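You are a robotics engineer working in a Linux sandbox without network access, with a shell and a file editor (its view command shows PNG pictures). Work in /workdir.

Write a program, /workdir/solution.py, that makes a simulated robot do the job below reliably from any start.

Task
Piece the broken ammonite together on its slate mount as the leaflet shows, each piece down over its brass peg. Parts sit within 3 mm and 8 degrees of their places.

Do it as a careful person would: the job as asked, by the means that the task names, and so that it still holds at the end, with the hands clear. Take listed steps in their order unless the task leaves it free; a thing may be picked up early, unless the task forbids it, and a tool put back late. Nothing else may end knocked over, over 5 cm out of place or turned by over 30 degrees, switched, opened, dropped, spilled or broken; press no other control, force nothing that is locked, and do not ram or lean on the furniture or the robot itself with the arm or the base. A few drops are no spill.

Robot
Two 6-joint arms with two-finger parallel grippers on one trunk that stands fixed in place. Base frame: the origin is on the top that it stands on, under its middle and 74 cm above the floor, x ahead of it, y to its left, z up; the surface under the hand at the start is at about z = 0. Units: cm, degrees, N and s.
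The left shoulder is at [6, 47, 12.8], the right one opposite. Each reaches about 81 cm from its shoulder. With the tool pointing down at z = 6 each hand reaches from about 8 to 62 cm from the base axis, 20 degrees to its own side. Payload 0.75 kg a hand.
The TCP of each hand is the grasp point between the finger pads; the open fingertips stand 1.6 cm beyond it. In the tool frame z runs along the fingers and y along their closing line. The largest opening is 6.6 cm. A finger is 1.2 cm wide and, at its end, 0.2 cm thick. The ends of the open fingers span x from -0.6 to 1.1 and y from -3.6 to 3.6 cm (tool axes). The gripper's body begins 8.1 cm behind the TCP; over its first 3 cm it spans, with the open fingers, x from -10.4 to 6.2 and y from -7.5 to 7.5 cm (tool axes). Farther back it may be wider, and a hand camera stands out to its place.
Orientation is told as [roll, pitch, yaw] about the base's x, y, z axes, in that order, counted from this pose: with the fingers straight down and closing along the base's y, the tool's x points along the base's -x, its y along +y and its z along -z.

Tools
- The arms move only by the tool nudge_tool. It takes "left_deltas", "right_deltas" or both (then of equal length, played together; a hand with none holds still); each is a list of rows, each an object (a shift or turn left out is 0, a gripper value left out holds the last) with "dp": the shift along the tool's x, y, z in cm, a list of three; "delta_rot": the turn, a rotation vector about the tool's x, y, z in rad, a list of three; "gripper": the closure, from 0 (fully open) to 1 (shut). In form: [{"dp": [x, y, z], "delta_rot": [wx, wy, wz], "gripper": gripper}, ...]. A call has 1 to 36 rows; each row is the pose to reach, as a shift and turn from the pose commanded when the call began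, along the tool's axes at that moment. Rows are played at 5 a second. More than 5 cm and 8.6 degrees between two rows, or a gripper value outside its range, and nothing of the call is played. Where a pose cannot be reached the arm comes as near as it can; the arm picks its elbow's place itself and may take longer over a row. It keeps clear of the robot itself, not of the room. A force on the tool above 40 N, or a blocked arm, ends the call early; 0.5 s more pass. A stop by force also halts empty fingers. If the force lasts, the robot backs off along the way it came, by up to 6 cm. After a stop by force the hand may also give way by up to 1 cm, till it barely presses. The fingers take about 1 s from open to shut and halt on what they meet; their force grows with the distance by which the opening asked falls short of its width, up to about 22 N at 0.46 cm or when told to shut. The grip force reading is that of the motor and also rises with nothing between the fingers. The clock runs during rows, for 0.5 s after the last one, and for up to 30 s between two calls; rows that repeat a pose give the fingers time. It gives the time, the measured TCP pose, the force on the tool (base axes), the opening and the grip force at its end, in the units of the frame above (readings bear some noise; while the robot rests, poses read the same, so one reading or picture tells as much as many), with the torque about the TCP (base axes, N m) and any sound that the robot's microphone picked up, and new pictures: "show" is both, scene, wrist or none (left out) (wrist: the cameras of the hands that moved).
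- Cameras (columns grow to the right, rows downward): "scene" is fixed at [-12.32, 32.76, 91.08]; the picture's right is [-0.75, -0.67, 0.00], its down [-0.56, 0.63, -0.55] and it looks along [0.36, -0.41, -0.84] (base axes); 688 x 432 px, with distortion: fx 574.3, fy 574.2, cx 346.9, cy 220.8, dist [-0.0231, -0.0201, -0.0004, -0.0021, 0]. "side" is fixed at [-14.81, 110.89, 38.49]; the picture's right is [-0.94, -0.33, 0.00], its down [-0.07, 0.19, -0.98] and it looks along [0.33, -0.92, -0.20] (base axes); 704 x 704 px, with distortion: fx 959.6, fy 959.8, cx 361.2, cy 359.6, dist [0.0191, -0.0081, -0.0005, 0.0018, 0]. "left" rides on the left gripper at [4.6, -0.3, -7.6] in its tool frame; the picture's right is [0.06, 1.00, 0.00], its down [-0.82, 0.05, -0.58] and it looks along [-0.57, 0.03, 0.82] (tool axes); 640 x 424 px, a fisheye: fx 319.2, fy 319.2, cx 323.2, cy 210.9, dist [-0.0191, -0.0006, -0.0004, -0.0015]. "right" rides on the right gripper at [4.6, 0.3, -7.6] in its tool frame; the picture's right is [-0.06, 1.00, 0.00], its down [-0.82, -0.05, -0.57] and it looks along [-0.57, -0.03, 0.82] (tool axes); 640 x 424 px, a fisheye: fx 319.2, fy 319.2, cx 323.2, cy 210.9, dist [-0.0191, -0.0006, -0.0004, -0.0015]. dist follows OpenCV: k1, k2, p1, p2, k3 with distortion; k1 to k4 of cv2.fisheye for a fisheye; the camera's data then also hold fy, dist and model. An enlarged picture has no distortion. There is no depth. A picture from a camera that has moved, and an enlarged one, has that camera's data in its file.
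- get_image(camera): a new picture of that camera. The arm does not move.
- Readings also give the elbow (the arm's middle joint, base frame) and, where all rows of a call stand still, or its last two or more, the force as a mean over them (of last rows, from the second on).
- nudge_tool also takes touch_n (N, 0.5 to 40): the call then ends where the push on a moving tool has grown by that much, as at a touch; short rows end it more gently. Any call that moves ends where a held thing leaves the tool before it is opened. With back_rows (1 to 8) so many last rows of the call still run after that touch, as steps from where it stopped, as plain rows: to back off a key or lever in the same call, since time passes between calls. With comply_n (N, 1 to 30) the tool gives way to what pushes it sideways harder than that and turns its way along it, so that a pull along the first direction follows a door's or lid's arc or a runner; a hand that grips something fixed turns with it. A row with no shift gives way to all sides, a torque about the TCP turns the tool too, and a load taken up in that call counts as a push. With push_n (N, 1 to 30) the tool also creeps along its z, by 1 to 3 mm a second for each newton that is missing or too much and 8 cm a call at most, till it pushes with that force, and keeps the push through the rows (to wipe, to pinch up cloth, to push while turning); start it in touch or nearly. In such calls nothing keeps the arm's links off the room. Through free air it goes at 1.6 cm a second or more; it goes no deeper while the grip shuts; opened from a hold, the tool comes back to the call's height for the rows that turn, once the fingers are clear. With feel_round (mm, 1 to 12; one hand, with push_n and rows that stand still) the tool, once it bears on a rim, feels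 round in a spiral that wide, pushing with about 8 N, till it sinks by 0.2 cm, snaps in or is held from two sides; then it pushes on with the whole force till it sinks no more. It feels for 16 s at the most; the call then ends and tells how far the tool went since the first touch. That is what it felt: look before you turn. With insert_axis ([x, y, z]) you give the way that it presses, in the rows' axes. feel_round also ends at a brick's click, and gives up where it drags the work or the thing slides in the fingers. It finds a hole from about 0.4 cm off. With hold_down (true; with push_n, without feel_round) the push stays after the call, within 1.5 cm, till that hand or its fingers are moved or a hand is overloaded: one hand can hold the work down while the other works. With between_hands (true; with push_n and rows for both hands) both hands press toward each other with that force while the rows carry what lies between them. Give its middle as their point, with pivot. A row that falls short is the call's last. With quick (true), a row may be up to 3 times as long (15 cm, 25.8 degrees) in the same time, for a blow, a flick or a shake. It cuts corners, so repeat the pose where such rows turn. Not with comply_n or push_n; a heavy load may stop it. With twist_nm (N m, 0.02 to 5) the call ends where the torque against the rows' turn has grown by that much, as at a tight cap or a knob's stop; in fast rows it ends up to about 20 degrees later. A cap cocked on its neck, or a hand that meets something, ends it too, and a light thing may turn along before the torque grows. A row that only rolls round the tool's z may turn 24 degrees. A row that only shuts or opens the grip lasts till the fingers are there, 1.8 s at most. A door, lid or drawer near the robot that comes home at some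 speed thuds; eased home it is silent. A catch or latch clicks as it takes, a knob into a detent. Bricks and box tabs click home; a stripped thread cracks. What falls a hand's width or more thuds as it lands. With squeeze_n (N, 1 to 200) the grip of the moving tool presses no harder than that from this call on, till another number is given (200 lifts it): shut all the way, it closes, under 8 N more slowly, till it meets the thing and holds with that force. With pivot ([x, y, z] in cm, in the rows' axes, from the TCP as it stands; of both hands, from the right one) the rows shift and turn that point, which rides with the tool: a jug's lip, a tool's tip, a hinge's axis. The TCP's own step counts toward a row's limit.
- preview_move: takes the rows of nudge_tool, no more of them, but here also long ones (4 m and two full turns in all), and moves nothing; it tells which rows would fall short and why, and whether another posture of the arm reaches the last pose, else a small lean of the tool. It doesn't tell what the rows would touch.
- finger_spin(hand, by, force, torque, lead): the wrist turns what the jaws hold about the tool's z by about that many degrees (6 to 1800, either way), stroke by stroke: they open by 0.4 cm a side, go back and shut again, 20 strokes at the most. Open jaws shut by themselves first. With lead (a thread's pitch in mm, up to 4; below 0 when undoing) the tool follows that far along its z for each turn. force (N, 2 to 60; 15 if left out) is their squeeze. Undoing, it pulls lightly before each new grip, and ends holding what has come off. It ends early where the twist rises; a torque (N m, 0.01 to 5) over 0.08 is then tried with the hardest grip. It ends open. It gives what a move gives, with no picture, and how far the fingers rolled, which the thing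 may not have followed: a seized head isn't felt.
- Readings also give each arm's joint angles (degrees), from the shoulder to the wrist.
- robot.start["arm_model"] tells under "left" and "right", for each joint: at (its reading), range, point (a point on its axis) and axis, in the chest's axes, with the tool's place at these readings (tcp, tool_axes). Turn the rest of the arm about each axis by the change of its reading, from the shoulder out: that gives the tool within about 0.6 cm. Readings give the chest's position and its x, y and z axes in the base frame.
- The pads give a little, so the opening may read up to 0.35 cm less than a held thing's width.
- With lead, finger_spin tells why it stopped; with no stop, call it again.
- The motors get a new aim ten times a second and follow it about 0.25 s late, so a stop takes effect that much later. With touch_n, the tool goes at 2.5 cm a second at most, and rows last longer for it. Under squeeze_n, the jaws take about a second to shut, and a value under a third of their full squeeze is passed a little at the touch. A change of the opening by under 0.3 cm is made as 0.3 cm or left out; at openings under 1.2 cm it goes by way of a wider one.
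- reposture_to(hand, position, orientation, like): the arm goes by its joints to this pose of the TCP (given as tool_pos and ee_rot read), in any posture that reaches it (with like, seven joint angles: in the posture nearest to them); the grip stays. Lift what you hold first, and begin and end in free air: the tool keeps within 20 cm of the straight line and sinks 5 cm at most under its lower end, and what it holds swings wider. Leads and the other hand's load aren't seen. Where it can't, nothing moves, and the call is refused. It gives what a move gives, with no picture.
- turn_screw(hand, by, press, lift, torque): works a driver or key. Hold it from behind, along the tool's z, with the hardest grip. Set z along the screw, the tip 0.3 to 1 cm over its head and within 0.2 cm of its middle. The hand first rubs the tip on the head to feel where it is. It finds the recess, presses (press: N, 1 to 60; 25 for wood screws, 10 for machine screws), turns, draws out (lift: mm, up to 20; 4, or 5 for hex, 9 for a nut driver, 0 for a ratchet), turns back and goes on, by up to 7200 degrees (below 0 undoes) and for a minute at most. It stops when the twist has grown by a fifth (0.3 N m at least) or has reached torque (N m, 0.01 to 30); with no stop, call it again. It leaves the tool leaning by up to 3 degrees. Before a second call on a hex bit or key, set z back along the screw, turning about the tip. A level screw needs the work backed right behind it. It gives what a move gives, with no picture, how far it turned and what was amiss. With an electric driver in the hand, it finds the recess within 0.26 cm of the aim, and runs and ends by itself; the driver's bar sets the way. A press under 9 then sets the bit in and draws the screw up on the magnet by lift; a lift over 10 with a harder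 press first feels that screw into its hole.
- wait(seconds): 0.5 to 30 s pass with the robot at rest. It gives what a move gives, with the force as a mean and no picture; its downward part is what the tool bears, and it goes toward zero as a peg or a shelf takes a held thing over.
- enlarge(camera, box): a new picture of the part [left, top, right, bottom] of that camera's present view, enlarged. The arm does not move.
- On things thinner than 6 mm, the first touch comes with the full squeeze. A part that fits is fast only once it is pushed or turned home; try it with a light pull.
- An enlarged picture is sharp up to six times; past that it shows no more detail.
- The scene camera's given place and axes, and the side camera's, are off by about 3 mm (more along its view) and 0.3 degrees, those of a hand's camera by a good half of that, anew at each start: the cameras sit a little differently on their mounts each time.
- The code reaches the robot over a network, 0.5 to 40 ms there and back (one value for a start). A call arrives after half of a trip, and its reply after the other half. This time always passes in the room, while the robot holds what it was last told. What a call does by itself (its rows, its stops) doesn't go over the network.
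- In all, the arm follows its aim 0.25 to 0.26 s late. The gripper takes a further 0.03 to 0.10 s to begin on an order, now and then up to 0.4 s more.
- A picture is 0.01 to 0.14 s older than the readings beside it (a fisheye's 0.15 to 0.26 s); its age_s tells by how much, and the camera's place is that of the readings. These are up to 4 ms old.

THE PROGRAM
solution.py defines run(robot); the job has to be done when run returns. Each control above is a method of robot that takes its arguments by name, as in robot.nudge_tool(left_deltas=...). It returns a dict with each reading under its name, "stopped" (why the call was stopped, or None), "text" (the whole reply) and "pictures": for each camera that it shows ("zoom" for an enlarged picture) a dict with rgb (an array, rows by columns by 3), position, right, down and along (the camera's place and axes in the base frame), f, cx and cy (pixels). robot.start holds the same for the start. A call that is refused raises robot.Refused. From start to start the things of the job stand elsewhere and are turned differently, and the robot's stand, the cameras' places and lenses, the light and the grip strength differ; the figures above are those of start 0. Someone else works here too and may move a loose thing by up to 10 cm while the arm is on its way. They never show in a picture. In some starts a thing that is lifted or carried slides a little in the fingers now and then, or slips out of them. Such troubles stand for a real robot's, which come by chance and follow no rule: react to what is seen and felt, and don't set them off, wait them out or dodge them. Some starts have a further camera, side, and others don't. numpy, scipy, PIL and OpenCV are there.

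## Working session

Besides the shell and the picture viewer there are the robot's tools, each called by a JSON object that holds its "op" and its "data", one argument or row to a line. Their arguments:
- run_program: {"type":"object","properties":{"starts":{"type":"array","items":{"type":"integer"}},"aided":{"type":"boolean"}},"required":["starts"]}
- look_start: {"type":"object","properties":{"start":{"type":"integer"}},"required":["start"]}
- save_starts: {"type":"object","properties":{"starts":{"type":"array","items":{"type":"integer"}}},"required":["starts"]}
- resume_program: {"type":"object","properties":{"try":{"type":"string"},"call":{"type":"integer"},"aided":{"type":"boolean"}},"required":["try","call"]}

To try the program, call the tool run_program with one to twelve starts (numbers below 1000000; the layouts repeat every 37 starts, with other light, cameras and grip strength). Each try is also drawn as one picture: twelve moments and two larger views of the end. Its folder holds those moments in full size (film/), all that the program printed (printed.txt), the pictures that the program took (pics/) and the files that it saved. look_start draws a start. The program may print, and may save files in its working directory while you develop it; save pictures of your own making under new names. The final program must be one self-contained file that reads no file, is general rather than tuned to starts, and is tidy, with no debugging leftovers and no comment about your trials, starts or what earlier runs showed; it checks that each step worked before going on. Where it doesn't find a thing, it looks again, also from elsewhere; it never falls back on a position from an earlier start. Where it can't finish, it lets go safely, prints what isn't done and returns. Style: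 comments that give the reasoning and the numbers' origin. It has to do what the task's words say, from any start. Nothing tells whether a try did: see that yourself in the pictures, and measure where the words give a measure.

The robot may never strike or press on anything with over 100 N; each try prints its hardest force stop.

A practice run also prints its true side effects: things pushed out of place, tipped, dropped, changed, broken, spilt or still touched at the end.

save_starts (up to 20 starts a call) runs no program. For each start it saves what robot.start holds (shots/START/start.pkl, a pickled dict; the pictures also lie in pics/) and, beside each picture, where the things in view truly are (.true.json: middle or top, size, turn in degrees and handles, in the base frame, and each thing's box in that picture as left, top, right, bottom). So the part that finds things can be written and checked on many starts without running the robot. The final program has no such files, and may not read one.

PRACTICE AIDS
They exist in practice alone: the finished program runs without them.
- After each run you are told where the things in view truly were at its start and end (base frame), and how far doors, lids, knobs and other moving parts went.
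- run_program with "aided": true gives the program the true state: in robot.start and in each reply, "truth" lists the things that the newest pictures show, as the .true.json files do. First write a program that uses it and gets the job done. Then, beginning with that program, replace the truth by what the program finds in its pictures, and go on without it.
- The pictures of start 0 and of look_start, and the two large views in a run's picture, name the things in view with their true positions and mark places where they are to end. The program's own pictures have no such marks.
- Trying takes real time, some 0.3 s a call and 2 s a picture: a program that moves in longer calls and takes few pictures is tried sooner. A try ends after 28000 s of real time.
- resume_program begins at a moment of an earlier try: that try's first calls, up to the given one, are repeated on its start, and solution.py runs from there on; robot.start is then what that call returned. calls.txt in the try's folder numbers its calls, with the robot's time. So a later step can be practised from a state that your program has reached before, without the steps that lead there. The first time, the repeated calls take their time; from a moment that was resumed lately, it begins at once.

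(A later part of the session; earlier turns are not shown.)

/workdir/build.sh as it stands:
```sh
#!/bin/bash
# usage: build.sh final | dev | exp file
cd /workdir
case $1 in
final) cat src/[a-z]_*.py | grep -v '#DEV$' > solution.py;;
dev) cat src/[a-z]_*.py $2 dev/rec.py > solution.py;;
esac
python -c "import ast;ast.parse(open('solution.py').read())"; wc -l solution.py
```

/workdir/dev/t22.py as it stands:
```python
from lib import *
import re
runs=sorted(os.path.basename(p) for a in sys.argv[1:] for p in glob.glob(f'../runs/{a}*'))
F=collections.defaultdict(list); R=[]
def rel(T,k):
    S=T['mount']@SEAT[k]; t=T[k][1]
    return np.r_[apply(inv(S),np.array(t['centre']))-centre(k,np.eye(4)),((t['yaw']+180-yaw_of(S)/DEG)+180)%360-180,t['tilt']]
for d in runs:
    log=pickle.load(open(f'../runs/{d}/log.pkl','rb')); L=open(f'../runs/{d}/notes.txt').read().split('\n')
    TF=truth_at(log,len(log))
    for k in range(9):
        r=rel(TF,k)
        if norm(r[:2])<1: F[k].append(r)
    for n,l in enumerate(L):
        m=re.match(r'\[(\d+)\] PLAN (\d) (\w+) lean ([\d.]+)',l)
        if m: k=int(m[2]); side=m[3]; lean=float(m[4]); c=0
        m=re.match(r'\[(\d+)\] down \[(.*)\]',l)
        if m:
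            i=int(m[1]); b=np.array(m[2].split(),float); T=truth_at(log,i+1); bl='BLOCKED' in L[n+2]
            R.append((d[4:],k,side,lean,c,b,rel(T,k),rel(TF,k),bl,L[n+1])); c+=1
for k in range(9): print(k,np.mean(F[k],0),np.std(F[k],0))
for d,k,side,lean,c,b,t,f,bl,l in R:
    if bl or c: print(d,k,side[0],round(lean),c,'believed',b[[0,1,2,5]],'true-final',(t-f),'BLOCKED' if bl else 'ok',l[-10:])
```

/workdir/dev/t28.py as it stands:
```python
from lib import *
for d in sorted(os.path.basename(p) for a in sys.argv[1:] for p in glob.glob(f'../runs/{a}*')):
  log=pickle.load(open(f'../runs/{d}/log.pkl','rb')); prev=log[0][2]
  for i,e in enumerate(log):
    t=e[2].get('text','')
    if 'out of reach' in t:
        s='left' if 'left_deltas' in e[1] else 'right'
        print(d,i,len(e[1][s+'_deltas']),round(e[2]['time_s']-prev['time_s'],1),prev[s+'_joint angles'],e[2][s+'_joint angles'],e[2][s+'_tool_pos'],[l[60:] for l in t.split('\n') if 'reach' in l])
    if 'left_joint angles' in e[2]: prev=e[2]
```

```bash
cd /workdir && cat src/d_plan.py; cat dev/rec.py; ./build.sh dev
```

```text
# ------------------------------------------------------------------------------------ planning

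CARRY_HEIGHT = 6.8      # of a carried piece's underside: 1.5 cm over the tallest thing in its way
SKEW = -math.atan(math.log(2.1) / (2 * math.pi))    # the centre line runs outward by this angle
PAD = shift(0.2, 0, 0.9)                            # the spot of the pads that is to bear
EASY_LEAN = 27 * DEG    # leaning this much, the tool can swing all round within the wrist's range
# The gripper's body, from the robot's data sheet: the fingers' rail and, across it, the housing.
# The last points are the corners of the wrist.
BODY = np.array([(x, y, -8.1) for x in np.linspace(-10.4, 6.2, 15)
                 for y in np.linspace(-7.5, 7.5, 13) if abs(x) < 4 or abs(y) < 4]
                + [(x, y, -20) for x in (-4, 4) for y in (-4, 4)])
# How a piece can be set down.  Of its ends, the thin one makes the steadier foot.  Tipped sideways
# by less than 50 degrees it sinks on to its underside, and a hand can lean just enough for that.
FLAT, UPSIDE_DOWN, *TIPPED = [turn(x=roll * DEG) @ turn(z=-SKEW) for roll in (0, 180, 39, -39)]
STANDING = turn(y=-90 * DEG) @ turn(z=SECTOR / 2)

# The tool's pose is given in the piece's frame.  With no place, the piece goes to its seat.
Step = collections.namedtuple("Step", "arm tool opening place", defaults=(None, None))
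NO_WAY = math.inf, None


def ways_to_pinch(k, arms):
    """Across the piece's width or its height, at or near its middle, and from all round.  A small
    piece is taken less deep, which keeps the fingertips 0.5 cm above the ground."""
    options = []
    for along, side, pitch, flip in itertools.product((0, -0.18, 0.18), (0, 90),
                                                      range(-180, 180, 6), (0, 180)):
        tool = (inv(SEAT[k]) @ seat_pose(k + along) @ MIDDLE[k] @ turn(z=SKEW) @ turn(x=side * DEG)
                @ turn(y=pitch * DEG) @ turn(z=flip * DEG)
                @ shift(z=max(1.2 - MIDDLE[k][2, 3], 0)) @ DOWN @ inv(PAD))
        options += [(6 * abs(along), Step(arm, tool)) for arm in arms]
    return options


def lean_of(tool):
    return math.pi - tilt_of(tool)


def eased(tool):
    """The tool's pose with no more than an easy lean."""
    excess, axis = lean_of(tool) - EASY_LEAN, np.cross(tool[2, :3], [0, 0, 1])
    return tool @ turn(*excess * axis / norm(axis)) if excess > 0 else tool


def lowest(k, pose):
    return apply(pose, SHAPE[k][::4])[..., 2].min()


def raised(pose, height):
    return shift(z=max(height - pose[2, 3], 0)) @ pose


def overhang(tool):
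    """How far out the foot of the leaflet has to be for the gripper's body to clear it.  The
    leaflet stands behind the work and leans back by 0.73 cm for each cm of height."""
    x, _, z = apply(tool, BODY).T
    return (x - 0.7 * z).max()


def far_edge(mount):
    return mount[0, 3] + abs(mount[0, :2]) @ SLATE_HALF


def cheapest(options):
    return min(options, key=FIRST, default=NO_WAY)


def weighed(options, cost_of):
    """The options with a further cost added, without those that it rules out."""
    options = ((cost + cost_of(step), step) for cost, step in options)
    return [option for option in options if option[0] < math.inf]


class Planner:
    """Chooses the next step that brings piece k nearer to its seat.

    Options are (cost, Step).  Costs are points: 1 is a little awkward, 7 means touching something.
    """

    def __init__(self, mount, seated, loose, k):
        self.mount, self.to_mount, self.k, self.lying = mount, inv(mount), k, loose[k]
        bodies = [apply(pose, SHAPE[j][::2]) for j, pose in loose.items() if j != k]
        bodies += [apply(mount @ SEAT[j], SHAPE[j][::2]) for j in seated] + mount_bodies(mount, ())
        points = np.vstack([rings.reshape(-1, 3) for rings in bodies])
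        self.obstacles, self.footprints = cKDTree(points), cKDTree(points[:, :2])

    def clearance(self, points):
        """The distance from these points to the slate and to what stands about, up to 2 cm."""
        local = apply(self.to_mount, points)
        to_slate = np.maximum((abs(local[..., :2]) - SLATE_HALF).max(-1), local[..., 2] + 0.3)
        to_things = self.obstacles.query(points, distance_upper_bound=2)[0]
        return min(to_slate.min(), to_things.min(), 2)

    def room(self, pose):
        """How much free slate there is around the piece.  Fingers may be out beyond the slate's
        edge or over its label, so these count as 1.3 cm farther off."""
        outline = apply(pose, ROUGH[self.k][:, ::2].reshape(-1, 3))
        local = apply(self.to_mount, outline)[:, :2]
        to_step = min((SLATE_HALF - abs(local)).min(), (local - LABEL_CORNER).max(1).min())
        return min(self.footprints.query(outline[:, :2])[0].min(), to_step + 1.3)

    def leaning(self, piece, step):
        """The cost of the tool's lean at a piece; its body has to stay above the piece's ground."""
        tool = piece @ step.tool
        if apply(tool, BODY)[:, 2].min() < lowest(self.k, piece) + 0.6:
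            return math.inf
        return (lean_of(tool) / (25 * DEG)) ** 2

    def crowding(self, piece, step):
        """The cost of leaning and stretching, and of the gripper's body coming near things, the
        leaflet or the robot's trunk."""
        tool, cost = piece @ step.tool, self.leaning(piece, step)
        lifted = shift(z=CARRY_HEIGHT - lowest(self.k, piece)) @ tool
        if not (cost < math.inf and step.arm.reaches(tool, lifted, eased(lifted))):
            return math.inf
        body = apply(tool, BODY)
        clearance = min(self.clearance(body), body[:, 2].min() - BOARD_TOP)
        if clearance < 0.6:
            return math.inf
        open_table = max(far_edge(self.mount), apply(piece, ROUGH[self.k])[..., 0].max())
        stretch = 35 - step.arm.joints_for(tool)[2] / DEG
        return (cost + 4 * max(0, 1.8 - clearance) + max(0, overhang(tool) - open_table)
                + 2 * max(0, 7 - norm(body[:, :2]).min()) + 0.1 * max(0, stretch))

    def touching(self, tool, opening):
        """The cost of the open fingers coming near other things or the side of the slate."""
        wedges = np.array([np.linspace(rings[0], rings[1], 14) for rings in fingers(opening)])
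        return 12 * max(0, 0.6 - self.clearance(apply(tool, wedges)))

    def pinching(self, step):
        """The same where the piece lies, and that of their passing close by the piece itself."""
        narrowed = 2 * HALF_WIDTH[self.k] + 2 - step.opening
        return self.touching(self.lying @ step.tool, step.opening) + 0.8 * narrowed

    @staticmethod
    def repeating(failed, step):
        """The cost of a grip much like one that has just failed."""
        return sum(3 for other in failed if angle_between(other.tool, step.tool) < 20 * DEG
                   and norm(other.tool[:3, 3] - step.tool[:3, 3]) < 0.5)

    def by_way_of_slate(self, best, picks, onward, detour, attitude, resting):
        """The better of `best` and a detour: with one of the `picks` the piece is set on the slate
        in this attitude and comes to rest, and one of the `onward` grips takes it up again."""
        attitude, resting = (pose @ inv(MIDDLE[self.k]) for pose in (attitude, resting))
        attitude, resting = (shift(z=-lowest(self.k, pose)) @ pose for pose in (attitude, resting))
        picks = [option for option in picks if self.leaning(attitude, option[1]) < math.inf]
        if cheapest(picks)[0] + detour >= best[0]:
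            return best
        onward = [option for option in onward if self.leaning(resting, option[1]) < math.inf]
        least = (cheapest(weighed(picks, partial(self.leaning, attitude)))[0]
                 + cheapest(weighed(onward, partial(self.leaning, resting)))[0])
        spots = [self.mount @ level_pose(x, y, 0, yaw * DEG) for x, y, yaw in
                 itertools.product(range(-11, 12, 2), range(-10, 11, 2), range(0, 360, 30))]
        rooms = [self.room(spot @ resting) for spot in spots]
        for room, spot in sorted(zip(rooms, spots), key=FIRST, reverse=True):
            if room < 1.0 or least + detour >= best[0]:
                break
            cost, step = cheapest(weighed(picks, partial(self.crowding, spot @ attitude)))
            if cost + detour < best[0]:
                cost += detour + cheapest(weighed(onward, partial(self.crowding, spot @ resting)))[0]
                cost += self.touching(spot @ attitude @ step.tool, 2 * HALF_WIDTH[self.k] + 1.3)
                best = cheapest([best, (cost, step._replace(place=spot @ attitude))])
                detour += 0.05      # later spots are tighter, and the search has to end
        return best

    def plan(self, arms, failed):
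        """Each arm reaches only part of the mount.  So a piece may have to be laid on the slate
        first, to be taken from there by the other hand or with another grip.

        One grip can turn a piece by a quarter at the most.  So one that has fallen on its side is
        set down tipped, and one that lies upside down is stood on its end first; where it lies
        too tight for that, it is moved to the open slate as it is.
        """
        grips, seat = ways_to_pinch(self.k, arms), self.mount @ SEAT[self.k]
        picks = []
        for cost, step in weighed(grips, partial(self.crowding, self.lying)):
            cost += self.repeating(failed, step)
            picks.append(cheapest(weighed([(cost, step._replace(opening=2 * HALF_WIDTH[self.k] + gap))
                                           for gap in (2.0, 1.3, 0.8)], self.pinching)))

        def seating(step):
            return self.crowding(seat, step) if lean_of(step.tool) < EASY_LEAN else math.inf

        best, onward = cheapest(weighed(picks, seating)), weighed(grips, seating)
        for detour, attitudes, resting in ((4, [FLAT] + TIPPED, FLAT), (10, [STANDING], STANDING),
                                           (22, [UPSIDE_DOWN], UPSIDE_DOWN)):
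            for attitude in attitudes:
                best = self.by_way_of_slate(best, picks, onward, detour, attitude, resting)
            onward = weighed(grips, partial(self.leaning, resting))
        self.cost = best[0]  #DEV
        if best[0] == math.inf:
            raise Setback("no hand can take it from where it lies to its seat")
        return best[1]

# ---- dev wrapper
import pickle as _pickle, time as _time, traceback as _tb
np.set_printoptions(precision=2,suppress=True,linewidth=190)
_LOG=[]; _TXT=[]
def note(*a):
    _TXT.append(f'[{len(_LOG)-1}] '+' '.join(f'{x:.2f}' if isinstance(x,float) else str(x) for x in a))
def keep(name,**kw): _LOG[-1][3].setdefault(name,[]).append(kw)
class _Rec:
    def __init__(s,robot):
        s.robot=robot; s.start=robot.start; s.Refused=robot.Refused; s.last=robot.start; s.add('start',{},robot.start)
    def add(s,n,kw,r):
        d=dict(r); d['pictures']={c:{k:v for k,v in p.items() if k!='rgb'} for c,p in (r.get('pictures') or {}).items()}
        _LOG.append((n,kw,d,{})); s.last=r
        if r.get('stopped'): note('STOPPED',r['stopped'])
        for key in r:
            if 'sound' in key or 'heard' in key: note('SOUND',key,r[key])
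    def __getattr__(s,n):
        def f(**kw):
            r=getattr(s.robot,n)(**kw); s.add(n,kw,r); return r
        return f
_look=Arm.look
def _look2(self,*a,**k):
    v=_look(self,*a,**k); keep('view',pose=v.pose,tool=self.pose,opening=self.opening,side=self.side,joints=self.joints,errors=self.errors); v.index=len(_LOG)-1; return v
Arm.look=_look2
_run=run
def run(robot):
    t=_time.process_time()
    try: _run(_Rec(robot))
    except BaseException: note(_tb.format_exc()); raise
    finally:
        _pickle.dump(_LOG,open('log.pkl','wb')); open('notes.txt','w').write('\n'.join(_TXT)+'\n')
        print('calls',len(_LOG),'pics',sum(len(l[2]['pictures']) for l in _LOG),'cpu',round(_time.process_time()-t))
1534 solution.py
```

{"op": "run_program", "data": {
  "starts": [137,138,139,140,141,142,143,144,145,146,147,148],
  "aided": true
}}

```text
start 137: the program ran to its end; ended at 797 s after 390 calls; force stops 0; side effects: none; picture: runs/014_start137/film.png
truly, at the start (base frame, cm): slate mount middle [32.5, -6.0, 1.8], turned -90.0 degrees; ammonite piece middle [35.9, -38.8, 2.8], turned 84.0 degrees; ammonite piece middle [38.8, 26.2, 2.7], turned 133.0 degrees; ammonite piece middle [26.1, 17.4, 2.5], turned -110.0 degrees; ammonite piece middle [14.6, -27.9, 1.6], turned -135.0 degrees; ammonite piece middle [40.4, -24.8, 2.2], turned 40.0 degrees; ammonite piece middle [43.3, 11.6, 2.1], turned 173.0 degrees; ammonite piece middle [25.8, -39.7, 2.0], turned -30.0 degrees; ammonite piece middle [26.7, 27.7, 1.9], turned 160.0 degrees; ammonite piece middle [35.4, 12.4, 1.8], turned -109.0 degrees; fossil board middle [33.5, 21.5, 0.4], turned -90.0 degrees; ammonite leaflet middle [59.3, -6.9, 13.3], turned -89.0 degrees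; fossil board middle [33.5, -33.5, 0.4], turned -90.0 degrees
truly, at the end (base frame, cm): slate mount middle [32.5, -6.0, 1.8], turned -90.0 degrees; ammonite piece middle [26.7, -10.4, 3.6], turned 128.0 degrees; ammonite piece middle [25.7, -2.7, 3.5], turned 76.0 degrees; ammonite piece middle [30.6, 2.4, 3.3], turned 24.0 degrees; ammonite piece middle [36.9, 1.8, 3.2], turned -28.0 degrees; ammonite piece middle [40.0, -3.2, 3.0], turned -80.0 degrees; ammonite piece middle [38.1, -7.9, 2.9], turned -132.0 degrees; ammonite piece middle [33.7, -9.3, 2.8], turned 177.0 degrees; ammonite piece middle [30.3, -7.0, 2.7], turned 124.0 degrees; ammonite piece middle [30.0, -3.2, 2.6], turned 73.0 degrees; duster middle [29.7, -59.6, 2.3], its own corners [[35.3, -58.7, 0.1], [30.1, -68.4, 0.8], [25.6, -68.2, 0.1], [31.3, -48.8, 0.9]], 19% lying open; fossil board middle [33.5, -33.5, 0.4], turned -90.0 degrees; fossil board middle [33.5, 21.5, 0.4], turned -90.0 degrees
piece 6: the right arm stopped: stopped in row 5 (right hand): the held thing left the tool; the commanded pose is now the measured one
All nine pieces sit on their pegs.
calls 391 pics 123 cpu 42

start 138: the program ran to its end; ended at 670 s after 327 calls; force stops 0; side effects: none; picture: runs/014_start138/film.png
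truly, at the start (base frame, cm): slate mount middle [30.8, -6.1, 1.8], turned -87.0 degrees; ammonite piece middle [42.6, -36.5, 2.8], turned -169.0 degrees; ammonite piece middle [40.1, 23.8, 2.7], turned 174.0 degrees; ammonite piece middle [26.1, 17.4, 2.5], turned -110.0 degrees; ammonite piece middle [25.7, -29.5, 2.4], turned 140.0 degrees; ammonite piece middle [39.3, -27.5, 2.2], turned -157.0 degrees; ammonite piece middle [42.3, 16.3, 2.1], turned 80.0 degrees; ammonite piece middle [15.5, -26.4, 1.2], turned 47.0 degrees; ammonite piece middle [26.7, 27.7, 1.9], turned 160.0 degrees; ammonite piece middle [34.5, 16.6, 1.8], turned -75.0 degrees; fossil board middle [33.5, 21.5, 0.4], turned -90.0 degrees; ammonite leaflet middle [61.2, -5.8, 13.3], turned -93.0 degrees; fossil board middle [34.6, -33.7, 0.4], turned -87.0 degrees
truly, at the end (base frame, cm): slate mount middle [30.8, -6.1, 1.8], turned -87.0 degrees; ammonite piece middle [25.3, -10.9, 3.6], turned 131.0 degrees; ammonite piece middle [23.8, -3.1, 3.5], turned 79.0 degrees; ammonite piece middle [28.5, 2.1, 3.3], turned 27.0 degrees; ammonite piece middle [34.8, 1.8, 3.2], turned -25.0 degrees; ammonite piece middle [38.1, -2.9, 3.0], turned -77.0 degrees; ammonite piece middle [36.5, -7.8, 2.9], turned -129.0 degrees; ammonite piece middle [32.2, -9.4, 2.8], turned -179.0 degrees; ammonite piece middle [28.6, -7.3, 2.7], turned 126.0 degrees; ammonite piece middle [28.2, -3.5, 2.6], turned 76.0 degrees; duster middle [29.7, -59.6, 2.3], its own corners [[35.3, -58.7, 0.1], [30.1, -68.4, 0.8], [25.6, -68.2, 0.1], [31.3, -48.8, 0.9]], 19% lying open; fossil board middle [34.6, -33.7, 0.4], turned -87.0 degrees; fossil board middle [33.5, 21.5, 0.4], turned -90.0 degrees
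All nine pieces sit on their pegs.
calls 328 pics 106 cpu 31

start 139: the program ran to its end; ended at 565 s after 278 calls; force stops 0; side effects: none; picture: runs/014_start139/film.png
truly, at the start (base frame, cm): slate mount middle [26.3, -5.3, 1.8], turned -89.0 degrees; ammonite piece middle [41.0, -39.6, 2.8], turned -110.0 degrees; ammonite piece middle [38.5, 27.4, 2.7], turned 15.0 degrees; ammonite piece middle [26.1, 17.7, 2.5], turned -105.0 degrees; ammonite piece middle [22.2, -26.7, 2.4], turned -98.0 degrees; ammonite piece middle [38.2, -25.4, 2.2], turned -89.0 degrees; ammonite piece middle [40.9, 19.9, 2.1], turned -159.0 degrees; ammonite piece middle [25.9, -35.4, 2.0], turned 168.0 degrees; ammonite piece middle [27.3, 28.4, 1.9], turned 157.0 degrees; ammonite piece middle [34.4, 17.6, 1.8], turned -70.0 degrees; ammonite leaflet middle [61.0, -5.3, 13.3], turned -85.0 degrees; fossil board middle [33.1, 22.5, 0.4], turned -85.0 degrees; fossil board middle [33.5, -33.5, 0.4], turned -90.0 degrees
truly, at the end (base frame, cm): slate mount middle [26.3, -5.4, 1.8], turned -89.0 degrees; ammonite piece middle [20.6, -9.9, 3.6], turned 129.0 degrees; ammonite piece middle [19.5, -2.1, 3.5], turned 77.0 degrees; ammonite piece middle [24.3, 3.0, 3.3], turned 25.0 degrees; ammonite piece middle [30.6, 2.5, 3.2], turned -26.0 degrees; ammonite piece middle [33.7, -2.3, 3.0], turned -79.0 degrees; ammonite piece middle [31.9, -7.3, 2.9], turned -133.0 degrees; ammonite piece middle [27.5, -8.7, 2.8], turned 177.0 degrees; ammonite piece middle [24.1, -6.4, 2.7], turned 125.0 degrees; ammonite piece middle [23.8, -2.6, 2.6], turned 73.0 degrees; duster middle [29.7, -59.6, 2.3], its own corners [[35.3, -58.7, 0.1], [30.1, -68.4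, 0.8], [25.6, -68.2, 0.1], [31.3, -48.8, 0.9]], 19% lying open; fossil board middle [33.5, -33.5, 0.4], turned -90.0 degrees; fossil board middle [33.1, 22.5, 0.4], turned -85.0 degrees
All nine pieces sit on their pegs.
calls 279 pics 98 cpu 32

start 140: the program ran to its end; ended at 600 s after 297 calls; force stops 0; side effects: none; picture: runs/014_start140/film.png
truly, at the start (base frame, cm): slate mount middle [32.6, -5.9, 1.8], turned -96.0 degrees; ammonite piece middle [40.8, -40.0, 2.8], turned 12.0 degrees; ammonite piece middle [42.1, 28.3, 2.7], turned 9.0 degrees; ammonite piece middle [26.1, 17.4, 2.5], turned -110.0 degrees; ammonite piece middle [14.5, -25.9, 1.6], turned 89.0 degrees; ammonite piece middle [42.0, -30.1, 2.2], turned -163.0 degrees; ammonite piece middle [43.2, 12.7, 2.1], turned -14.0 degrees; ammonite piece middle [24.2, -25.4, 2.0], turned 121.0 degrees; ammonite piece middle [26.3, 28.5, 1.9], turned -170.0 degrees; ammonite piece middle [33.0, 25.4, 1.8], turned -14.0 degrees; fossil board middle [33.5, 21.5, 0.4], turned -90.0 degrees; ammonite leaflet middle [60.6, -9.9, 13.3], turned -90.0 degrees; fossil board middle [33.5, -33.5, 0.4], turned -90.0 degrees
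truly, at the end (base frame, cm): slate mount middle [32.6, -5.9, 1.8], turned -96.0 degrees; ammonite piece middle [26.5, -9.7, 3.6], turned 122.0 degrees; ammonite piece middle [26.2, -1.8, 3.5], turned 71.0 degrees; ammonite piece middle [31.6, 2.7, 3.3], turned 18.0 degrees; ammonite piece middle [37.9, 1.3, 3.2], turned -34.0 degrees; ammonite piece middle [40.3, -3.9, 3.0], turned -85.0 degrees; ammonite piece middle [38.0, -8.4, 2.9], turned -137.0 degrees; ammonite piece middle [33.5, -9.4, 2.8], turned 170.0 degrees; ammonite piece middle [30.4, -6.7, 2.7], turned 118.0 degrees; ammonite piece middle [30.5, -2.9, 2.6], turned 66.0 degrees; duster middle [29.7, -59.6, 2.3], its own corners [[35.3, -58.7, 0.1], [30.1, -68.4, 0.8], [25.6, -68.2, 0.1], [31.3, -48.8, 0.9]], 19% lying open; fossil board middle [33.5, -33.5, 0.4], turned -90.0 degrees; fossil board middle [33.5, 21.5, 0.4], turned -90.0 degrees
All nine pieces sit on their pegs.
calls 298 pics 102 cpu 26

start 141: the program ran to its end; ended at 683 s after 338 calls; force stops 0; side effects: none; picture: runs/014_start141/film.png
truly, at the start (base frame, cm): slate mount middle [34.5, -4.9, 1.8], turned -91.0 degrees; ammonite piece middle [37.2, -34.9, 2.8], turned 115.0 degrees; ammonite piece middle [40.5, 28.4, 2.7], turned -98.0 degrees; ammonite piece middle [26.2, 16.9, 2.5], turned -144.0 degrees; ammonite piece middle [16.0, -24.2, 1.6], turned 115.0 degrees; ammonite piece middle [41.8, -23.2, 2.2], turned 177.0 degrees; ammonite piece middle [42.2, 18.1, 2.1], turned 83.0 degrees; ammonite piece middle [25.6, -31.5, 2.0], turned -60.0 degrees; ammonite piece middle [26.0, 28.7, 1.9], turned 163.0 degrees; ammonite piece middle [35.1, 16.1, 1.8], turned 164.0 degrees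; fossil board middle [33.1, 22.9, 0.4], turned -87.0 degrees; ammonite leaflet middle [60.9, 0.1, 13.3], turned -90.0 degrees; fossil board middle [33.0, -33.2, 0.4], turned -92.0 degrees
truly, at the end (base frame, cm): slate mount middle [34.5, -4.9, 1.8], turned -91.0 degrees; ammonite piece middle [28.6, -9.3, 3.6], turned 128.0 degrees; ammonite piece middle [27.7, -1.4, 3.5], turned 76.0 degrees; ammonite piece middle [32.6, 3.6, 3.3], turned 24.0 degrees; ammonite piece middle [38.9, 2.9, 3.2], turned -28.0 degrees; ammonite piece middle [41.9, -2.1, 3.0], turned -80.0 degrees; ammonite piece middle [40.1, -6.8, 2.9], turned -133.0 degrees; ammonite piece middle [35.6, -8.2, 2.8], turned 177.0 degrees; ammonite piece middle [32.3, -5.8, 2.7], turned 124.0 degrees; ammonite piece middle [32.0, -2.1, 2.6], turned 74.0 degrees; duster middle [29.7, -59.6, 2.3], its own corners [[35.3, -58.7, 0.1], [30.1, -68.4, 0.8], [25.6, -68.2, 0.1], [31.3, -48.8, 0.9]], 19% lying open; fossil board middle [33.0, -33.2, 0.4], turned -92.0 degrees; fossil board middle [33.1, 22.9, 0.4], turned -87.0 degrees
All nine pieces sit on their pegs.
calls 339 pics 108 cpu 32

start 142: the program ran to its end; ended at 796 s after 397 calls; force stops 0; side effects: none; picture: runs/014_start142/film.png
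truly, at the start (base frame, cm): slate mount middle [33.7, -6.6, 1.8], turned -89.0 degrees; ammonite piece middle [40.4, -41.1, 2.8], turned -68.0 degrees; ammonite piece middle [45.3, 27.4, 2.7], turned 41.0 degrees; ammonite piece middle [26.4, 14.2, 2.5], turned 30.0 degrees; ammonite piece middle [25.0, -26.5, 2.4], turned 42.0 degrees; ammonite piece middle [45.6, -27.6, 2.2], turned 112.0 degrees; ammonite piece middle [27.5, 24.1, 2.1], turned 98.0 degrees; ammonite piece middle [25.8, -39.7, 2.0], turned -30.0 degrees; ammonite piece middle [35.8, 26.8, 1.9], turned 93.0 degrees; ammonite piece middle [34.5, 17.6, 1.8], turned -76.0 degrees; fossil board middle [33.7, 22.6, 0.4], turned -91.0 degrees; ammonite leaflet middle [61.4, -8.5, 13.3], turned -93.0 degrees; fossil board middle [33.5, -33.5, 0.4], turned -90.0 degrees
truly, at the end (base frame, cm): slate mount middle [33.7, -6.6, 1.8], turned -89.0 degrees; ammonite piece middle [28.0, -11.2, 3.6], turned 129.0 degrees; ammonite piece middle [26.8, -3.4, 3.5], turned 77.0 degrees; ammonite piece middle [31.5, 1.8, 3.3], turned 25.0 degrees; ammonite piece middle [37.9, 1.2, 3.2], turned -27.0 degrees; ammonite piece middle [41.1, -3.7, 3.0], turned -79.0 degrees; ammonite piece middle [39.2, -8.5, 2.9], turned -131.0 degrees; ammonite piece middle [34.9, -9.9, 2.8], turned 178.0 degrees; ammonite piece middle [31.4, -7.7, 2.7], turned 125.0 degrees; ammonite piece middle [31.1, -3.9, 2.6], turned 73.0 degrees; duster middle [29.7, -59.6, 2.3], its own corners [[35.3, -58.7, 0.1], [30.1, -68.4, 0.8], [25.6, -68.2, 0.1], [31.3, -48.8, 0.9]], 19% lying open; fossil board middle [33.5, -33.5, 0.4], turned -90.0 degrees; fossil board middle [33.7, 22.6, 0.4], turned -91.0 degrees
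piece 4: the right arm stopped: stopped in row 6 (right hand): the held thing left the tool; the commanded pose is now the measured one
piece 7: the left arm stopped: stopped in row 12 (left hand): the held thing left the tool; the commanded pose is now the measured one
All nine pieces sit on their pegs.
calls 398 pics 129 cpu 38

start 143: the program ran to its end; ended at 708 s after 335 calls; force stops 0; side effects: none; picture: runs/014_start143/film.png
truly, at the start (base frame, cm): slate mount middle [31.6, -6.2, 1.8], turned -91.0 degrees; ammonite piece middle [40.4, -39.3, 2.8], turned 165.0 degrees; ammonite piece middle [44.2, 27.9, 2.7], turned 172.0 degrees; ammonite piece middle [28.6, 21.2, 2.5], turned -82.0 degrees; ammonite piece middle [18.2, -26.5, 2.0], turned -177.0 degrees; ammonite piece middle [34.7, -25.6, 2.2], turned 12.0 degrees; ammonite piece middle [40.2, 12.7, 2.1], turned -175.0 degrees; ammonite piece middle [25.4, -38.5, 2.0], turned -28.0 degrees; ammonite piece middle [40.6, 18.6, 1.9], turned 164.0 degrees; ammonite piece middle [31.6, 11.7, 1.8], turned -31.0 degrees; fossil board middle [32.3, 21.8, 0.4], turned -97.0 degrees; ammonite leaflet middle [60.5, -10.0, 13.3], turned -86.0 degrees; fossil board middle [33.5, -33.5, 0.4], turned -90.0 degrees
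truly, at the end (base frame, cm): slate mount middle [31.6, -6.3, 1.8], turned -91.0 degrees; ammonite piece middle [25.8, -10.6, 3.6], turned 127.0 degrees; ammonite piece middle [24.8, -2.8, 3.5], turned 75.0 degrees; ammonite piece middle [29.8, 2.2, 3.3], turned 23.0 degrees; ammonite piece middle [36.2, 1.3, 3.2], turned -28.0 degrees; ammonite piece middle [39.1, -3.6, 3.0], turned -80.0 degrees; ammonite piece middle [37.2, -8.4, 2.9], turned -133.0 degrees; ammonite piece middle [32.7, -9.6, 2.8], turned 176.0 degrees; ammonite piece middle [29.3, -7.2, 2.7], turned 123.0 degrees; ammonite piece middle [29.2, -3.5, 2.6], turned 70.0 degrees; duster middle [29.7, -59.6, 2.3], its own corners [[35.3, -58.7, 0.1], [30.0, -68.4, 0.8], [25.6, -68.2, 0.1], [31.3, -48.8, 0.9]], 19% lying open; fossil board middle [33.5, -33.5, 0.4], turned -90.0 degrees; fossil board middle [32.3, 21.8, 0.4], turned -97.0 degrees
All nine pieces sit on their pegs.
calls 336 pics 113 cpu 55

start 144: the program ran to its end; ended at 928 s after 384 calls; force stops 0; side effects: none; picture: runs/014_start144/film.png
truly, at the start (base frame, cm): slate mount middle [32.5, 4.0, 1.8], turned -90.0 degrees; ammonite piece middle [41.0, -29.8, 2.8], turned -95.0 degrees; ammonite piece middle [39.4, 38.9, 2.7], turned 152.0 degrees; ammonite piece middle [26.1, 27.4, 2.5], turned -110.0 degrees; ammonite piece middle [19.1, -17.7, 1.9], turned -89.0 degrees; ammonite piece middle [43.9, -16.3, 2.2], turned -100.0 degrees; ammonite piece middle [44.7, 26.0, 2.1], turned 15.0 degrees; ammonite piece middle [26.0, -24.6, 2.0], turned 84.0 degrees; ammonite piece middle [26.7, 37.7, 1.9], turned 160.0 degrees; ammonite piece middle [33.9, 22.2, 1.8], turned 128.0 degrees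; fossil board middle [33.5, 31.5, 0.4], turned -90.0 degrees; fossil board middle [33.6, -24.7, 0.4], turned -90.0 degrees; ammonite leaflet middle [61.1, 7.3, 13.3], turned -92.0 degrees
truly, at the end (base frame, cm): slate mount middle [32.5, 4.0, 1.8], turned -90.0 degrees; ammonite piece middle [26.8, -0.4, 3.6], turned 129.0 degrees; ammonite piece middle [25.7, 7.3, 3.5], turned 76.0 degrees; ammonite piece middle [30.5, 12.4, 3.3], turned 24.0 degrees; ammonite piece middle [36.8, 11.7, 3.2], turned -29.0 degrees; ammonite piece middle [39.9, 6.9, 3.0], turned -80.0 degrees; ammonite piece middle [38.2, 2.0, 2.9], turned -132.0 degrees; ammonite piece middle [33.7, 0.6, 2.8], turned 176.0 degrees; ammonite piece middle [30.3, 3.0, 2.7], turned 125.0 degrees; ammonite piece middle [30.1, 6.7, 2.6], turned 73.0 degrees; duster middle [29.7, -49.6, 2.3], its own corners [[35.3, -48.7, 0.1], [30.0, -58.4, 0.8], [25.6, -58.2, 0.1], [31.3, -38.8, 0.9]], 19% lying open; fossil board middle [33.5, 31.5, 0.4], turned -90.0 degrees; fossil board middle [33.6, -24.7, 0.4], turned -90.0 degrees
piece 9: the right arm stopped: stopped in row 17 (right hand): the held thing left the tool; the commanded pose is now the measured one
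All nine pieces sit on their pegs.
calls 385 pics 140 cpu 162

start 145: the program ran to its end; ended at 620 s after 306 calls; force stops 0; side effects: none; picture: runs/014_start145/film.png
truly, at the start (base frame, cm): slate mount middle [28.4, -5.6, 1.8], turned -91.0 degrees; ammonite piece middle [36.1, -40.0, 2.8], turned 17.0 degrees; ammonite piece middle [39.4, 25.9, 2.7], turned 10.0 degrees; ammonite piece middle [26.1, 17.4, 2.5], turned -110.0 degrees; ammonite piece middle [13.8, -27.2, 1.6], turned -132.0 degrees; ammonite piece middle [37.2, -29.5, 2.2], turned 165.0 degrees; ammonite piece middle [42.9, 15.6, 2.1], turned -106.0 degrees; ammonite piece middle [25.7, -39.7, 2.0], turned -30.0 degrees; ammonite piece middle [26.7, 27.7, 1.9], turned 160.0 degrees; ammonite piece middle [34.5, 16.6, 1.8], turned -75.0 degrees; fossil board middle [33.5, 21.5, 0.4], turned -90.0 degrees; ammonite leaflet middle [59.6, 5.8, 13.3], turned -90.0 degrees; fossil board middle [33.5, -33.5, 0.4], turned -90.0 degrees
truly, at the end (base frame, cm): slate mount middle [28.4, -5.6, 1.8], turned -91.0 degrees; ammonite piece middle [22.6, -9.8, 3.6], turned 127.0 degrees; ammonite piece middle [21.7, -2.1, 3.5], turned 75.0 degrees; ammonite piece middle [26.7, 2.9, 3.3], turned 23.0 degrees; ammonite piece middle [33.1, 2.0, 3.2], turned -29.0 degrees; ammonite piece middle [35.9, -2.9, 3.0], turned -81.0 degrees; ammonite piece middle [34.0, -7.6, 2.9], turned -134.0 degrees; ammonite piece middle [29.6, -9.0, 2.8], turned 175.0 degrees; ammonite piece middle [26.2, -6.6, 2.7], turned 122.0 degrees; ammonite piece middle [26.0, -2.7, 2.6], turned 71.0 degrees; duster middle [29.7, -59.6, 2.3], its own corners [[35.3, -58.7, 0.1], [30.0, -68.4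, 0.8], [25.6, -68.2, 0.1], [31.3, -48.8, 0.9]], 19% lying open; fossil board middle [33.5, -33.5, 0.4], turned -90.0 degrees; fossil board middle [33.5, 21.5, 0.4], turned -90.0 degrees
All nine pieces sit on their pegs.
calls 307 pics 103 cpu 34

start 146: the program ran to its end; ended at 714 s after 337 calls; force stops 0; side effects: none; picture: runs/014_start146/film.png
truly, at the start (base frame, cm): slate mount middle [33.1, 8.5, 1.8], turned -94.0 degrees; ammonite piece middle [36.9, -24.7, 2.8], turned -30.0 degrees; ammonite piece middle [45.8, 38.1, 2.7], turned 100.0 degrees; ammonite piece middle [27.1, 35.4, 2.5], turned -156.0 degrees; ammonite piece middle [26.3, -14.3, 2.4], turned 70.0 degrees; ammonite piece middle [43.8, -15.8, 2.2], turned 170.0 degrees; ammonite piece middle [43.2, 28.2, 2.1], turned -45.0 degrees; ammonite piece middle [25.7, -24.7, 2.0], turned -30.0 degrees; ammonite piece middle [28.9, 43.7, 1.9], turned -43.0 degrees; ammonite piece middle [36.3, 28.1, 1.8], turned -63.0 degrees; duster middle [29.7, -44.6, 2.3], its own corners [[35.3, -43.7, 0.1], [30.0, -53.4, 0.8], [25.6, -53.2, 0.1], [31.3, -33.8, 0.9]], 19% lying open; fossil board middle [33.5, 36.5, 0.4], turned -90.0 degrees; fossil board middle [33.5, -18.5, 0.4], turned -90.0 degrees
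truly, at the end (base frame, cm): slate mount middle [33.1, 8.5, 1.8], turned -94.0 degrees; ammonite piece middle [27.1, 4.5, 3.6], turned 124.0 degrees; ammonite piece middle [26.5, 12.3, 3.5], turned 72.0 degrees; ammonite piece middle [31.7, 17.0, 3.3], turned 21.0 degrees; ammonite piece middle [38.0, 15.9, 3.2], turned -33.0 degrees; ammonite piece middle [40.7, 10.8, 3.0], turned -85.0 degrees; ammonite piece middle [38.6, 6.1, 2.9], turned -135.0 degrees; ammonite piece middle [34.1, 5.1, 2.8], turned 173.0 degrees; ammonite piece middle [30.8, 7.7, 2.7], turned 122.0 degrees; ammonite piece middle [30.8, 11.4, 2.6], turned 68.0 degrees; duster middle [29.7, -44.6, 2.3], its own corners [[35.3, -43.7, 0.1], [30.0, -53.4, 0.8], [25.6, -53.2, 0.1], [31.3, -33.8, 0.9]], 19% lying open; fossil board middle [33.5, 36.5, 0.4], turned -90.0 degrees; fossil board middle [33.5, -18.5, 0.4], turned -90.0 degrees
All nine pieces sit on their pegs.
calls 338 pics 109 cpu 46

start 147: the program ran to its end; ended at 614 s after 312 calls; force stops 0; side effects: none; picture: runs/014_start147/film.png
truly, at the start (base frame, cm): slate mount middle [30.0, -5.7, 1.8], turned -89.0 degrees; ammonite piece middle [46.6, -40.6, 2.8], turned -7.0 degrees; ammonite piece middle [38.4, 25.2, 2.7], turned -172.0 degrees; ammonite piece middle [26.4, 15.1, 2.5], turned 5.0 degrees; ammonite piece middle [14.1, -23.3, 1.6], turned -177.0 degrees; ammonite piece middle [33.5, -26.8, 2.2], turned -54.0 degrees; ammonite piece middle [43.6, 17.0, 2.1], turned 170.0 degrees; ammonite piece middle [24.6, -26.3, 2.0], turned -73.0 degrees; ammonite piece middle [29.1, 22.8, 1.9], turned 118.0 degrees; ammonite piece middle [34.2, 14.5, 1.8], turned 115.0 degrees; fossil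 board middle [33.4, 21.5, 0.4], turned -91.0 degrees; ammonite leaflet middle [58.6, -3.5, 13.3], turned -90.0 degrees; fossil board middle [33.7, -35.1, 0.4], turned -88.0 degrees
truly, at the end (base frame, cm): slate mount middle [30.0, -5.7, 1.8], turned -89.0 degrees; ammonite piece middle [24.3, -10.3, 3.6], turned 130.0 degrees; ammonite piece middle [23.1, -2.5, 3.5], turned 78.0 degrees; ammonite piece middle [27.8, 2.7, 3.3], turned 25.0 degrees; ammonite piece middle [34.2, 2.1, 3.2], turned -26.0 degrees; ammonite piece middle [37.3, -2.6, 3.0], turned -79.0 degrees; ammonite piece middle [35.6, -7.5, 2.9], turned -130.0 degrees; ammonite piece middle [31.2, -9.0, 2.8], turned 178.0 degrees; ammonite piece middle [27.8, -6.8, 2.7], turned 126.0 degrees; ammonite piece middle [27.5, -3.0, 2.6], turned 73.0 degrees; duster middle [29.7, -59.6, 2.3], its own corners [[35.3, -58.7, 0.1], [30.1, -68.4, 0.8], [25.6, -68.2, 0.1], [31.3, -48.8, 0.9]], 19% lying open; fossil board middle [33.7, -35.1, 0.4], turned -88.0 degrees; fossil board middle [33.4, 21.5, 0.4], turned -91.0 degrees
All nine pieces sit on their pegs.
calls 313 pics 104 cpu 27

start 148: the program ran to its end; ended at 692 s after 329 calls; force stops 0; side effects: none; picture: runs/014_start148/film.png
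truly, at the start (base frame, cm): slate mount middle [32.5, -6.0, 1.8], turned -90.0 degrees; ammonite piece middle [43.2, -37.7, 2.8], turned -158.0 degrees; ammonite piece middle [39.3, 26.0, 2.7], turned 10.0 degrees; ammonite piece middle [26.1, 17.4, 2.5], turned -110.0 degrees; ammonite piece middle [24.3, -26.7, 2.4], turned 166.0 degrees; ammonite piece middle [36.5, -28.0, 2.2], turned -146.0 degrees; ammonite piece middle [42.8, 18.2, 2.1], turned 39.0 degrees; ammonite piece middle [25.8, -39.7, 2.0], turned -30.0 degrees; ammonite piece middle [29.1, 27.4, 1.9], turned 46.0 degrees; ammonite piece middle [34.7, 11.3, 1.8], turned -33.0 degrees; fossil board middle [33.5, 21.5, 0.4], turned -90.0 degrees; ammonite leaflet middle [61.5, -7.1, 13.3], turned -91.0 degrees; fossil board middle [33.5, -33.5, 0.4], turned -90.0 degrees
truly, at the end (base frame, cm): slate mount middle [32.5, -6.0, 1.8], turned -90.0 degrees; ammonite piece middle [26.8, -10.4, 3.6], turned 128.0 degrees; ammonite piece middle [25.7, -2.6, 3.5], turned 77.0 degrees; ammonite piece middle [30.6, 2.4, 3.3], turned 24.0 degrees; ammonite piece middle [36.9, 1.8, 3.2], turned -28.0 degrees; ammonite piece middle [39.9, -3.1, 3.0], turned -79.0 degrees; ammonite piece middle [38.1, -8.0, 2.9], turned -131.0 degrees; ammonite piece middle [33.7, -9.4, 2.8], turned 177.0 degrees; ammonite piece middle [30.2, -7.0, 2.7], turned 125.0 degrees; ammonite piece middle [30.0, -3.2, 2.6], turned 73.0 degrees; duster middle [29.7, -59.6, 2.3], its own corners [[35.3, -58.7, 0.1], [30.1, -68.4, 0.8], [25.6, -68.2, 0.1], [31.3, -48.8, 0.9]], 19% lying open; fossil board middle [33.5, -33.5, 0.4], turned -90.0 degrees; fossil board middle [33.5, 21.5, 0.4], turned -90.0 degrees
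piece 3: the right arm stopped: stopped in row 7 (right hand): the held thing left the tool; the commanded pose is now the measured one
All nine pieces sit on their pegs.
calls 330 pics 110 cpu 35
```

```bash
cd /workdir; cp -r src dev/src_v4; cd dev; python t23.py 014; python t22.py 014 | tail -30; python t28.py 014 | tail; grep -h -E "ARRIVAL|SETBACK|SOUND" ../runs/014_*/notes.txt | head -60
```

```text
pole offset, tangential/radial at r=6 [-0.069, -0.068, 0.033, 0.039] res std [0.06 0.06] max 0.1951737877150074
start137 0l-[0.09 0.06] 1l-[0.04 0.09] 2r-[0.04 0.05] 3r-[0.09 0.05] 4r+[0.03 0.07] 5l-[0.12 0.06] 6l-[0.04 0.  ] 7l-[0.15 0.09] 8r-[0.05 0.08]
start138 0l-[0.1  0.04] 1l-[ 0.04 -0.04] 2r-[0.01 0.05] 3r-[0.09 0.1 ] 4r-[0.02 0.08] 5r-[0.09 0.02] 6l-[0.04 0.11] 7l-[0.17 0.14] 8r-[0.17 0.05]
start139 0l-[0.06 0.04] 1l-[ 0.05 -0.03] 2r-[0.05 0.1 ] 3l+[-0.08  0.05] 4r-[0.05 0.  ] 5r-[-0.12  0.12] 6l-[0.03 0.14] 7l-[0.12 0.11] 8r-[0.05 0.11]
start140 0l-[ 0.07 -0.02] 1l-[0.1  0.02] 2r-[0.11 0.04] 3r-[0.11 0.03] 4r-[-0.02  0.06] 5r+[-0.04  0.15] 6l-[0.01 0.05] 7l-[0.16 0.1 ] 8r+[0.14 0.16]
start141 0l-[0.07 0.04] 1l-[ 0.   -0.04] 2r-[0.11 0.03] 3r-[0.09 0.17] 4r-[0.13 0.17] 5l-[0.14 0.07] 6l-[ 0.13 -0.03] 7l-[0.22 0.05] 8r-[0.24 0.02]
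start142 0l-[ 0.1  -0.06] 1l-[ 0.07 -0.03] 2r-[-0.01 -0.03] 3r-[0.02 0.05] 4r-[-0.03  0.17] 5l-[0.05 0.01] 6l-[0.14 0.07] 7l-[0.16 0.08] 8r-[0.17 0.03]
start143 0l+[0.09 0.03] 1l-[0.1  0.06] 2r-[0.05 0.03] 3r-[0.01 0.03] 4r-[ 0.05 -0.02] 5r+[-0.01  0.04] 6l-[0.04 0.03] 7l-[0.03 0.13] 8r-[0.09 0.12]
start144 0l-[0.03 0.03] 1l-[0.09 0.07] 2r-[0.06 0.08] 3l-[ 0.07 -0.04] 4r-[0.04 0.06] 5l-[0.07 0.06] 6l-[ 0.05 -0.03] 7l-[0.1  0.02] 8r-[0.27 0.11]
start145 0l-[-0.05  0.09] 1l-[0.   0.09] 2r-[ 0.11 -0.  ] 3r-[-0.    0.03] 4r-[-0.01 -0.  ] 5r-[-0.05  0.02] 6l-[-0.03  0.08] 7l-[0.1  0.18] 8r+[0.01 0.13]
start146 0l-[0.09 0.04] 1l-[0.12 0.09] 2r+[ 0.01 -0.01] 3l-[0.04 0.03] 4l-[0.09 0.03] 5l+[-0.01  0.03] 6l-[0.16 0.04] 7l-[0.11 0.07] 8r-[0.17 0.14]
start147 0l-[0.02 0.06] 1l-[ 0.1  -0.02] 2r-[ 0.14 -0.02] 3r-[0.09 0.04] 4r-[0.02 0.09] 5r+[0.01 0.14] 6l-[0.12 0.07] 7l-[0.23 0.03] 8r-[0.19 0.07]
start148 0l-[-0.01  0.02] 1l-[0.03 0.01] 2r+[-0.03  0.08] 3r-[-0.01  0.  ] 4r-[0.08 0.02] 5r-[ 0.08 -0.01] 6l-[ 0.07 -0.01] 7l-[0.1  0.18] 8r-[0.13 0.07]
all 108 [ 0.07  0.05 -0.05 -0.02 -0.01  0.06 -0.06  0.    0.17] [0.07 0.05 0.05 0.04 0.04 0.06 0.05 0.04 0.06]
left 57 [ 0.08  0.05 -0.04 -0.02 -0.01  0.05 -0.06  0.    0.17] [0.06 0.05 0.06 0.04 0.04 0.06 0.05 0.04 0.07]
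right 51 [ 0.06  0.06 -0.06 -0.01 -0.02  0.06 -0.05 -0.    0.17] [0.08 0.05 0.04 0.04 0.04 0.06 0.05 0.04 0.05]
cam thick 11 [ 0.01  0.08 -0.05  0.01 -0.03  0.04  0.01 -0.    0.17] [0.06 0.06 0.03 0.03 0.06 0.03 0.05 0.05 0.06]
cam thin 97 [ 0.08  0.05 -0.05 -0.02 -0.01  0.06 -0.06  0.    0.17] [0.07 0.05 0.05 0.04 0.04 0.06 0.05 0.04 0.06]
0 12 [ 0.06  0.03  0.02 -0.03 -0.04 -0.01 -0.1   0.    0.15] [0.05 0.04 0.03 0.04 0.03 0.03 0.06 0.03 0.05]
1 12 [ 0.06  0.02 -0.01 -0.   -0.02  0.01 -0.04 -0.01  0.09] [0.04 0.05 0.04 0.04 0.04 0.03 0.04 0.03 0.04]
2 12 [ 0.05  0.03 -0.04 -0.03 -0.01  0.04 -0.08  0.    0.16] [0.05 0.04 0.03 0.05 0.04 0.02 0.05 0.04 0.04]
3 12 [ 0.04  0.04 -0.03 -0.01 -0.    0.07 -0.06  0.03  0.19] [0.05 0.05 0.02 0.04 0.03 0.1  0.05 0.03 0.03]
4 12 [ 0.04  0.06 -0.07  0.01 -0.04  0.06 -0.03 -0.02  0.21] [0.05 0.06 0.02 0.04 0.03 0.02 0.06 0.03 0.05]
5 12 [ 0.03  0.06 -0.06 -0.01 -0.03  0.06 -0.01 -0.    0.17] [0.07 0.05 0.04 0.03 0.05 0.04 0.03 0.04 0.05]
6 12 [ 0.07  0.04 -0.08 -0.01  0.03  0.07 -0.06  0.01  0.2 ] [0.05 0.05 0.04 0.02 0.05 0.03 0.04 0.05 0.04]
7 12 [ 0.14  0.1  -0.11 -0.04 -0.01  0.13 -0.08  0.01  0.24] [0.05 0.05 0.03 0.04 0.03 0.03 0.05 0.04 0.04]
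8 12 [ 0.14  0.09 -0.07 -0.03  0.01  0.08 -0.05 -0.01  0.12] [0.07 0.04 0.03 0.03 0.03 0.03 0.04 0.03 0.03]
3 [ 0.02  0.13 -0.01  0.08  0.  ] [0.06 0.06 0.   0.86 0.  ]
4 [ 0.09  0.07 -0.03  0.25  0.  ] [0.07 0.04 0.   0.6  0.  ]
5 [0.13 0.   0.04 0.17 0.  ] [0.09 0.05 0.   0.69 0.  ]
6 [ 0.11 -0.04 -0.    0.17  0.  ] [0.07 0.06 0.   0.37 0.  ]
7 [0.   0.01 0.04 0.33 0.  ] [0.04 0.03 0.   0.47 0.  ]
8 [-0.    0.09 -0.04  0.25  0.  ] [0.04 0.06 0.   0.43 0.  ]
start137 0 l 2 0 believed [0.04 0.06 0.66 0.01] true-final [ 0.16  0.16  0.7  -1.    1.  ] BLOCKED  0.94 0.94
start137 0 l 2 1 believed [-0.07 -0.02 -0.   -0.07] true-final [-0.03  0.1   0.   -1.    1.  ] ok  0.88 0.88
start137 1 l 6 0 believed [ 0.14 -0.18  0.77 -0.14] true-final [ 0.17 -0.11  0.8   0.    1.  ] BLOCKED  0.97 0.97
start137 1 l 6 1 believed [ 0.03 -0.03 -0.   -0.29] true-final [0. 0. 0. 0. 0.] ok  0.70 0.86
start138 0 l 2 0 believed [ 0.08  0.08  0.65 -0.09] true-final [ 0.19  0.05  0.7  -1.    1.  ] BLOCKED  0.96 0.96
start138 0 l 2 1 believed [-0.06 -0.04 -0.   -0.12] true-final [ 0.  0.  0. -1.  1.] ok  0.91 0.91
start138 5 r 5 0 believed [-0.17 -0.36  0.69 -0.07] true-final [-0.23 -0.22  1.    3.   12.  ] BLOCKED  0.31 0.93
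start138 5 r 5 1 believed [-0.01 -0.03  0.02 -0.26] true-final [0. 0. 0. 0. 0.] ok  0.97 0.97
start141 5 l 24 0 believed [-0.2   0.19  0.75 -0.35] true-final [-0.23  0.21  0.7  -1.    1.  ] BLOCKED  0.98 0.98
start141 5 l 24 1 believed [-0.02  0.04  0.15 -0.39] true-final [0. 0. 0. 0. 1.] ok  1.00 1.00
start142 1 l 14 0 believed [ 0.09 -0.08  0.68 -0.37] true-final [0.14 0.02 0.7  0.   0.  ] BLOCKED  0.89 0.89
start142 1 l 14 1 believed [-0.03 -0.   -0.    0.02] true-final [-0.02  0.14  0.    0.    0.  ] ok  0.95 0.95
start142 2 r 2 0 believed [0.11 0.1  0.66 0.21] true-final [ 0.09  0.11  0.7  -1.    3.  ] BLOCKED  0.82 0.88
start142 2 r 2 1 believed [-0.01 -0.03  0.1   0.34] true-final [0. 0. 0. 0. 1.] ok  0.87 0.96
start143 3 r 0 0 believed [0.17 0.07 0.59 0.25] true-final [ 0.15  0.14  0.6  -2.    3.  ] BLOCKED  0.68 0.96
start143 3 r 0 1 believed [-0.05 -0.03  0.07 -0.3 ] true-final [0. 0. 0. 0. 0.] ok  0.94 0.94
start143 4 r 2 0 believed [ 0.16 -0.15  0.82 -0.12] true-final [ 0.18 -0.13  0.8  -1.    1.  ] BLOCKED  0.96 0.96
start143 4 r 2 1 believed [-0.05  0.    0.1   0.54] true-final [0.02 0.1  0.1  0.   2.  ] ok  0.97 0.97
start144 0 l 5 0 believed [0.13 0.18 0.57 0.44] true-final [ 0.06  0.13  0.7  -1.    4.  ] BLOCKED  0.84 0.98
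start144 0 l 5 1 believed [-0.09 -0.03  0.01  0.15] true-final [-0.06 -0.13  0.    0.    0.  ] ok  0.82 0.92
start144 1 l 1 0 believed [ 0.06  0.06  0.69 -0.13] true-final [ 0.06  0.08  0.7  -1.    1.  ] BLOCKED  0.89 0.89
start144 1 l 1 1 believed [-0.03 -0.02  0.03  0.14] true-final [ 0.  0.  0. -1.  0.] ok  0.85 0.85
start147 3 r 0 0 believed [ 0.06 -0.06  0.73 -0.12] true-final [ 0.13 -0.15  0.7  -1.    0.  ] BLOCKED  0.93 0.93
start147 3 r 0 1 believed [0.01 0.07 0.04 0.01] true-final [0. 0. 0. 0. 0.] ok  0.90 0.90
[228] SETBACK piece 6 the right arm stopped: stopped in row 5 (right hand): the held thing left the tool; the commanded pose is now the measured one
[180] SETBACK piece 4 the right arm stopped: stopped in row 6 (right hand): the held thing left the tool; the commanded pose is now the measured one
[301] SETBACK piece 7 the left arm stopped: stopped in row 12 (left hand): the held thing left the tool; the commanded pose is now the measured one
[250] ARRIVAL 1.28
[337] SETBACK piece 9 the right arm stopped: stopped in row 17 (right hand): the held thing left the tool; the commanded pose is now the measured one
[112] SETBACK piece 3 the right arm stopped: stopped in row 7 (right hand): the held thing left the tool; the commanded pose is now the measured one
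```

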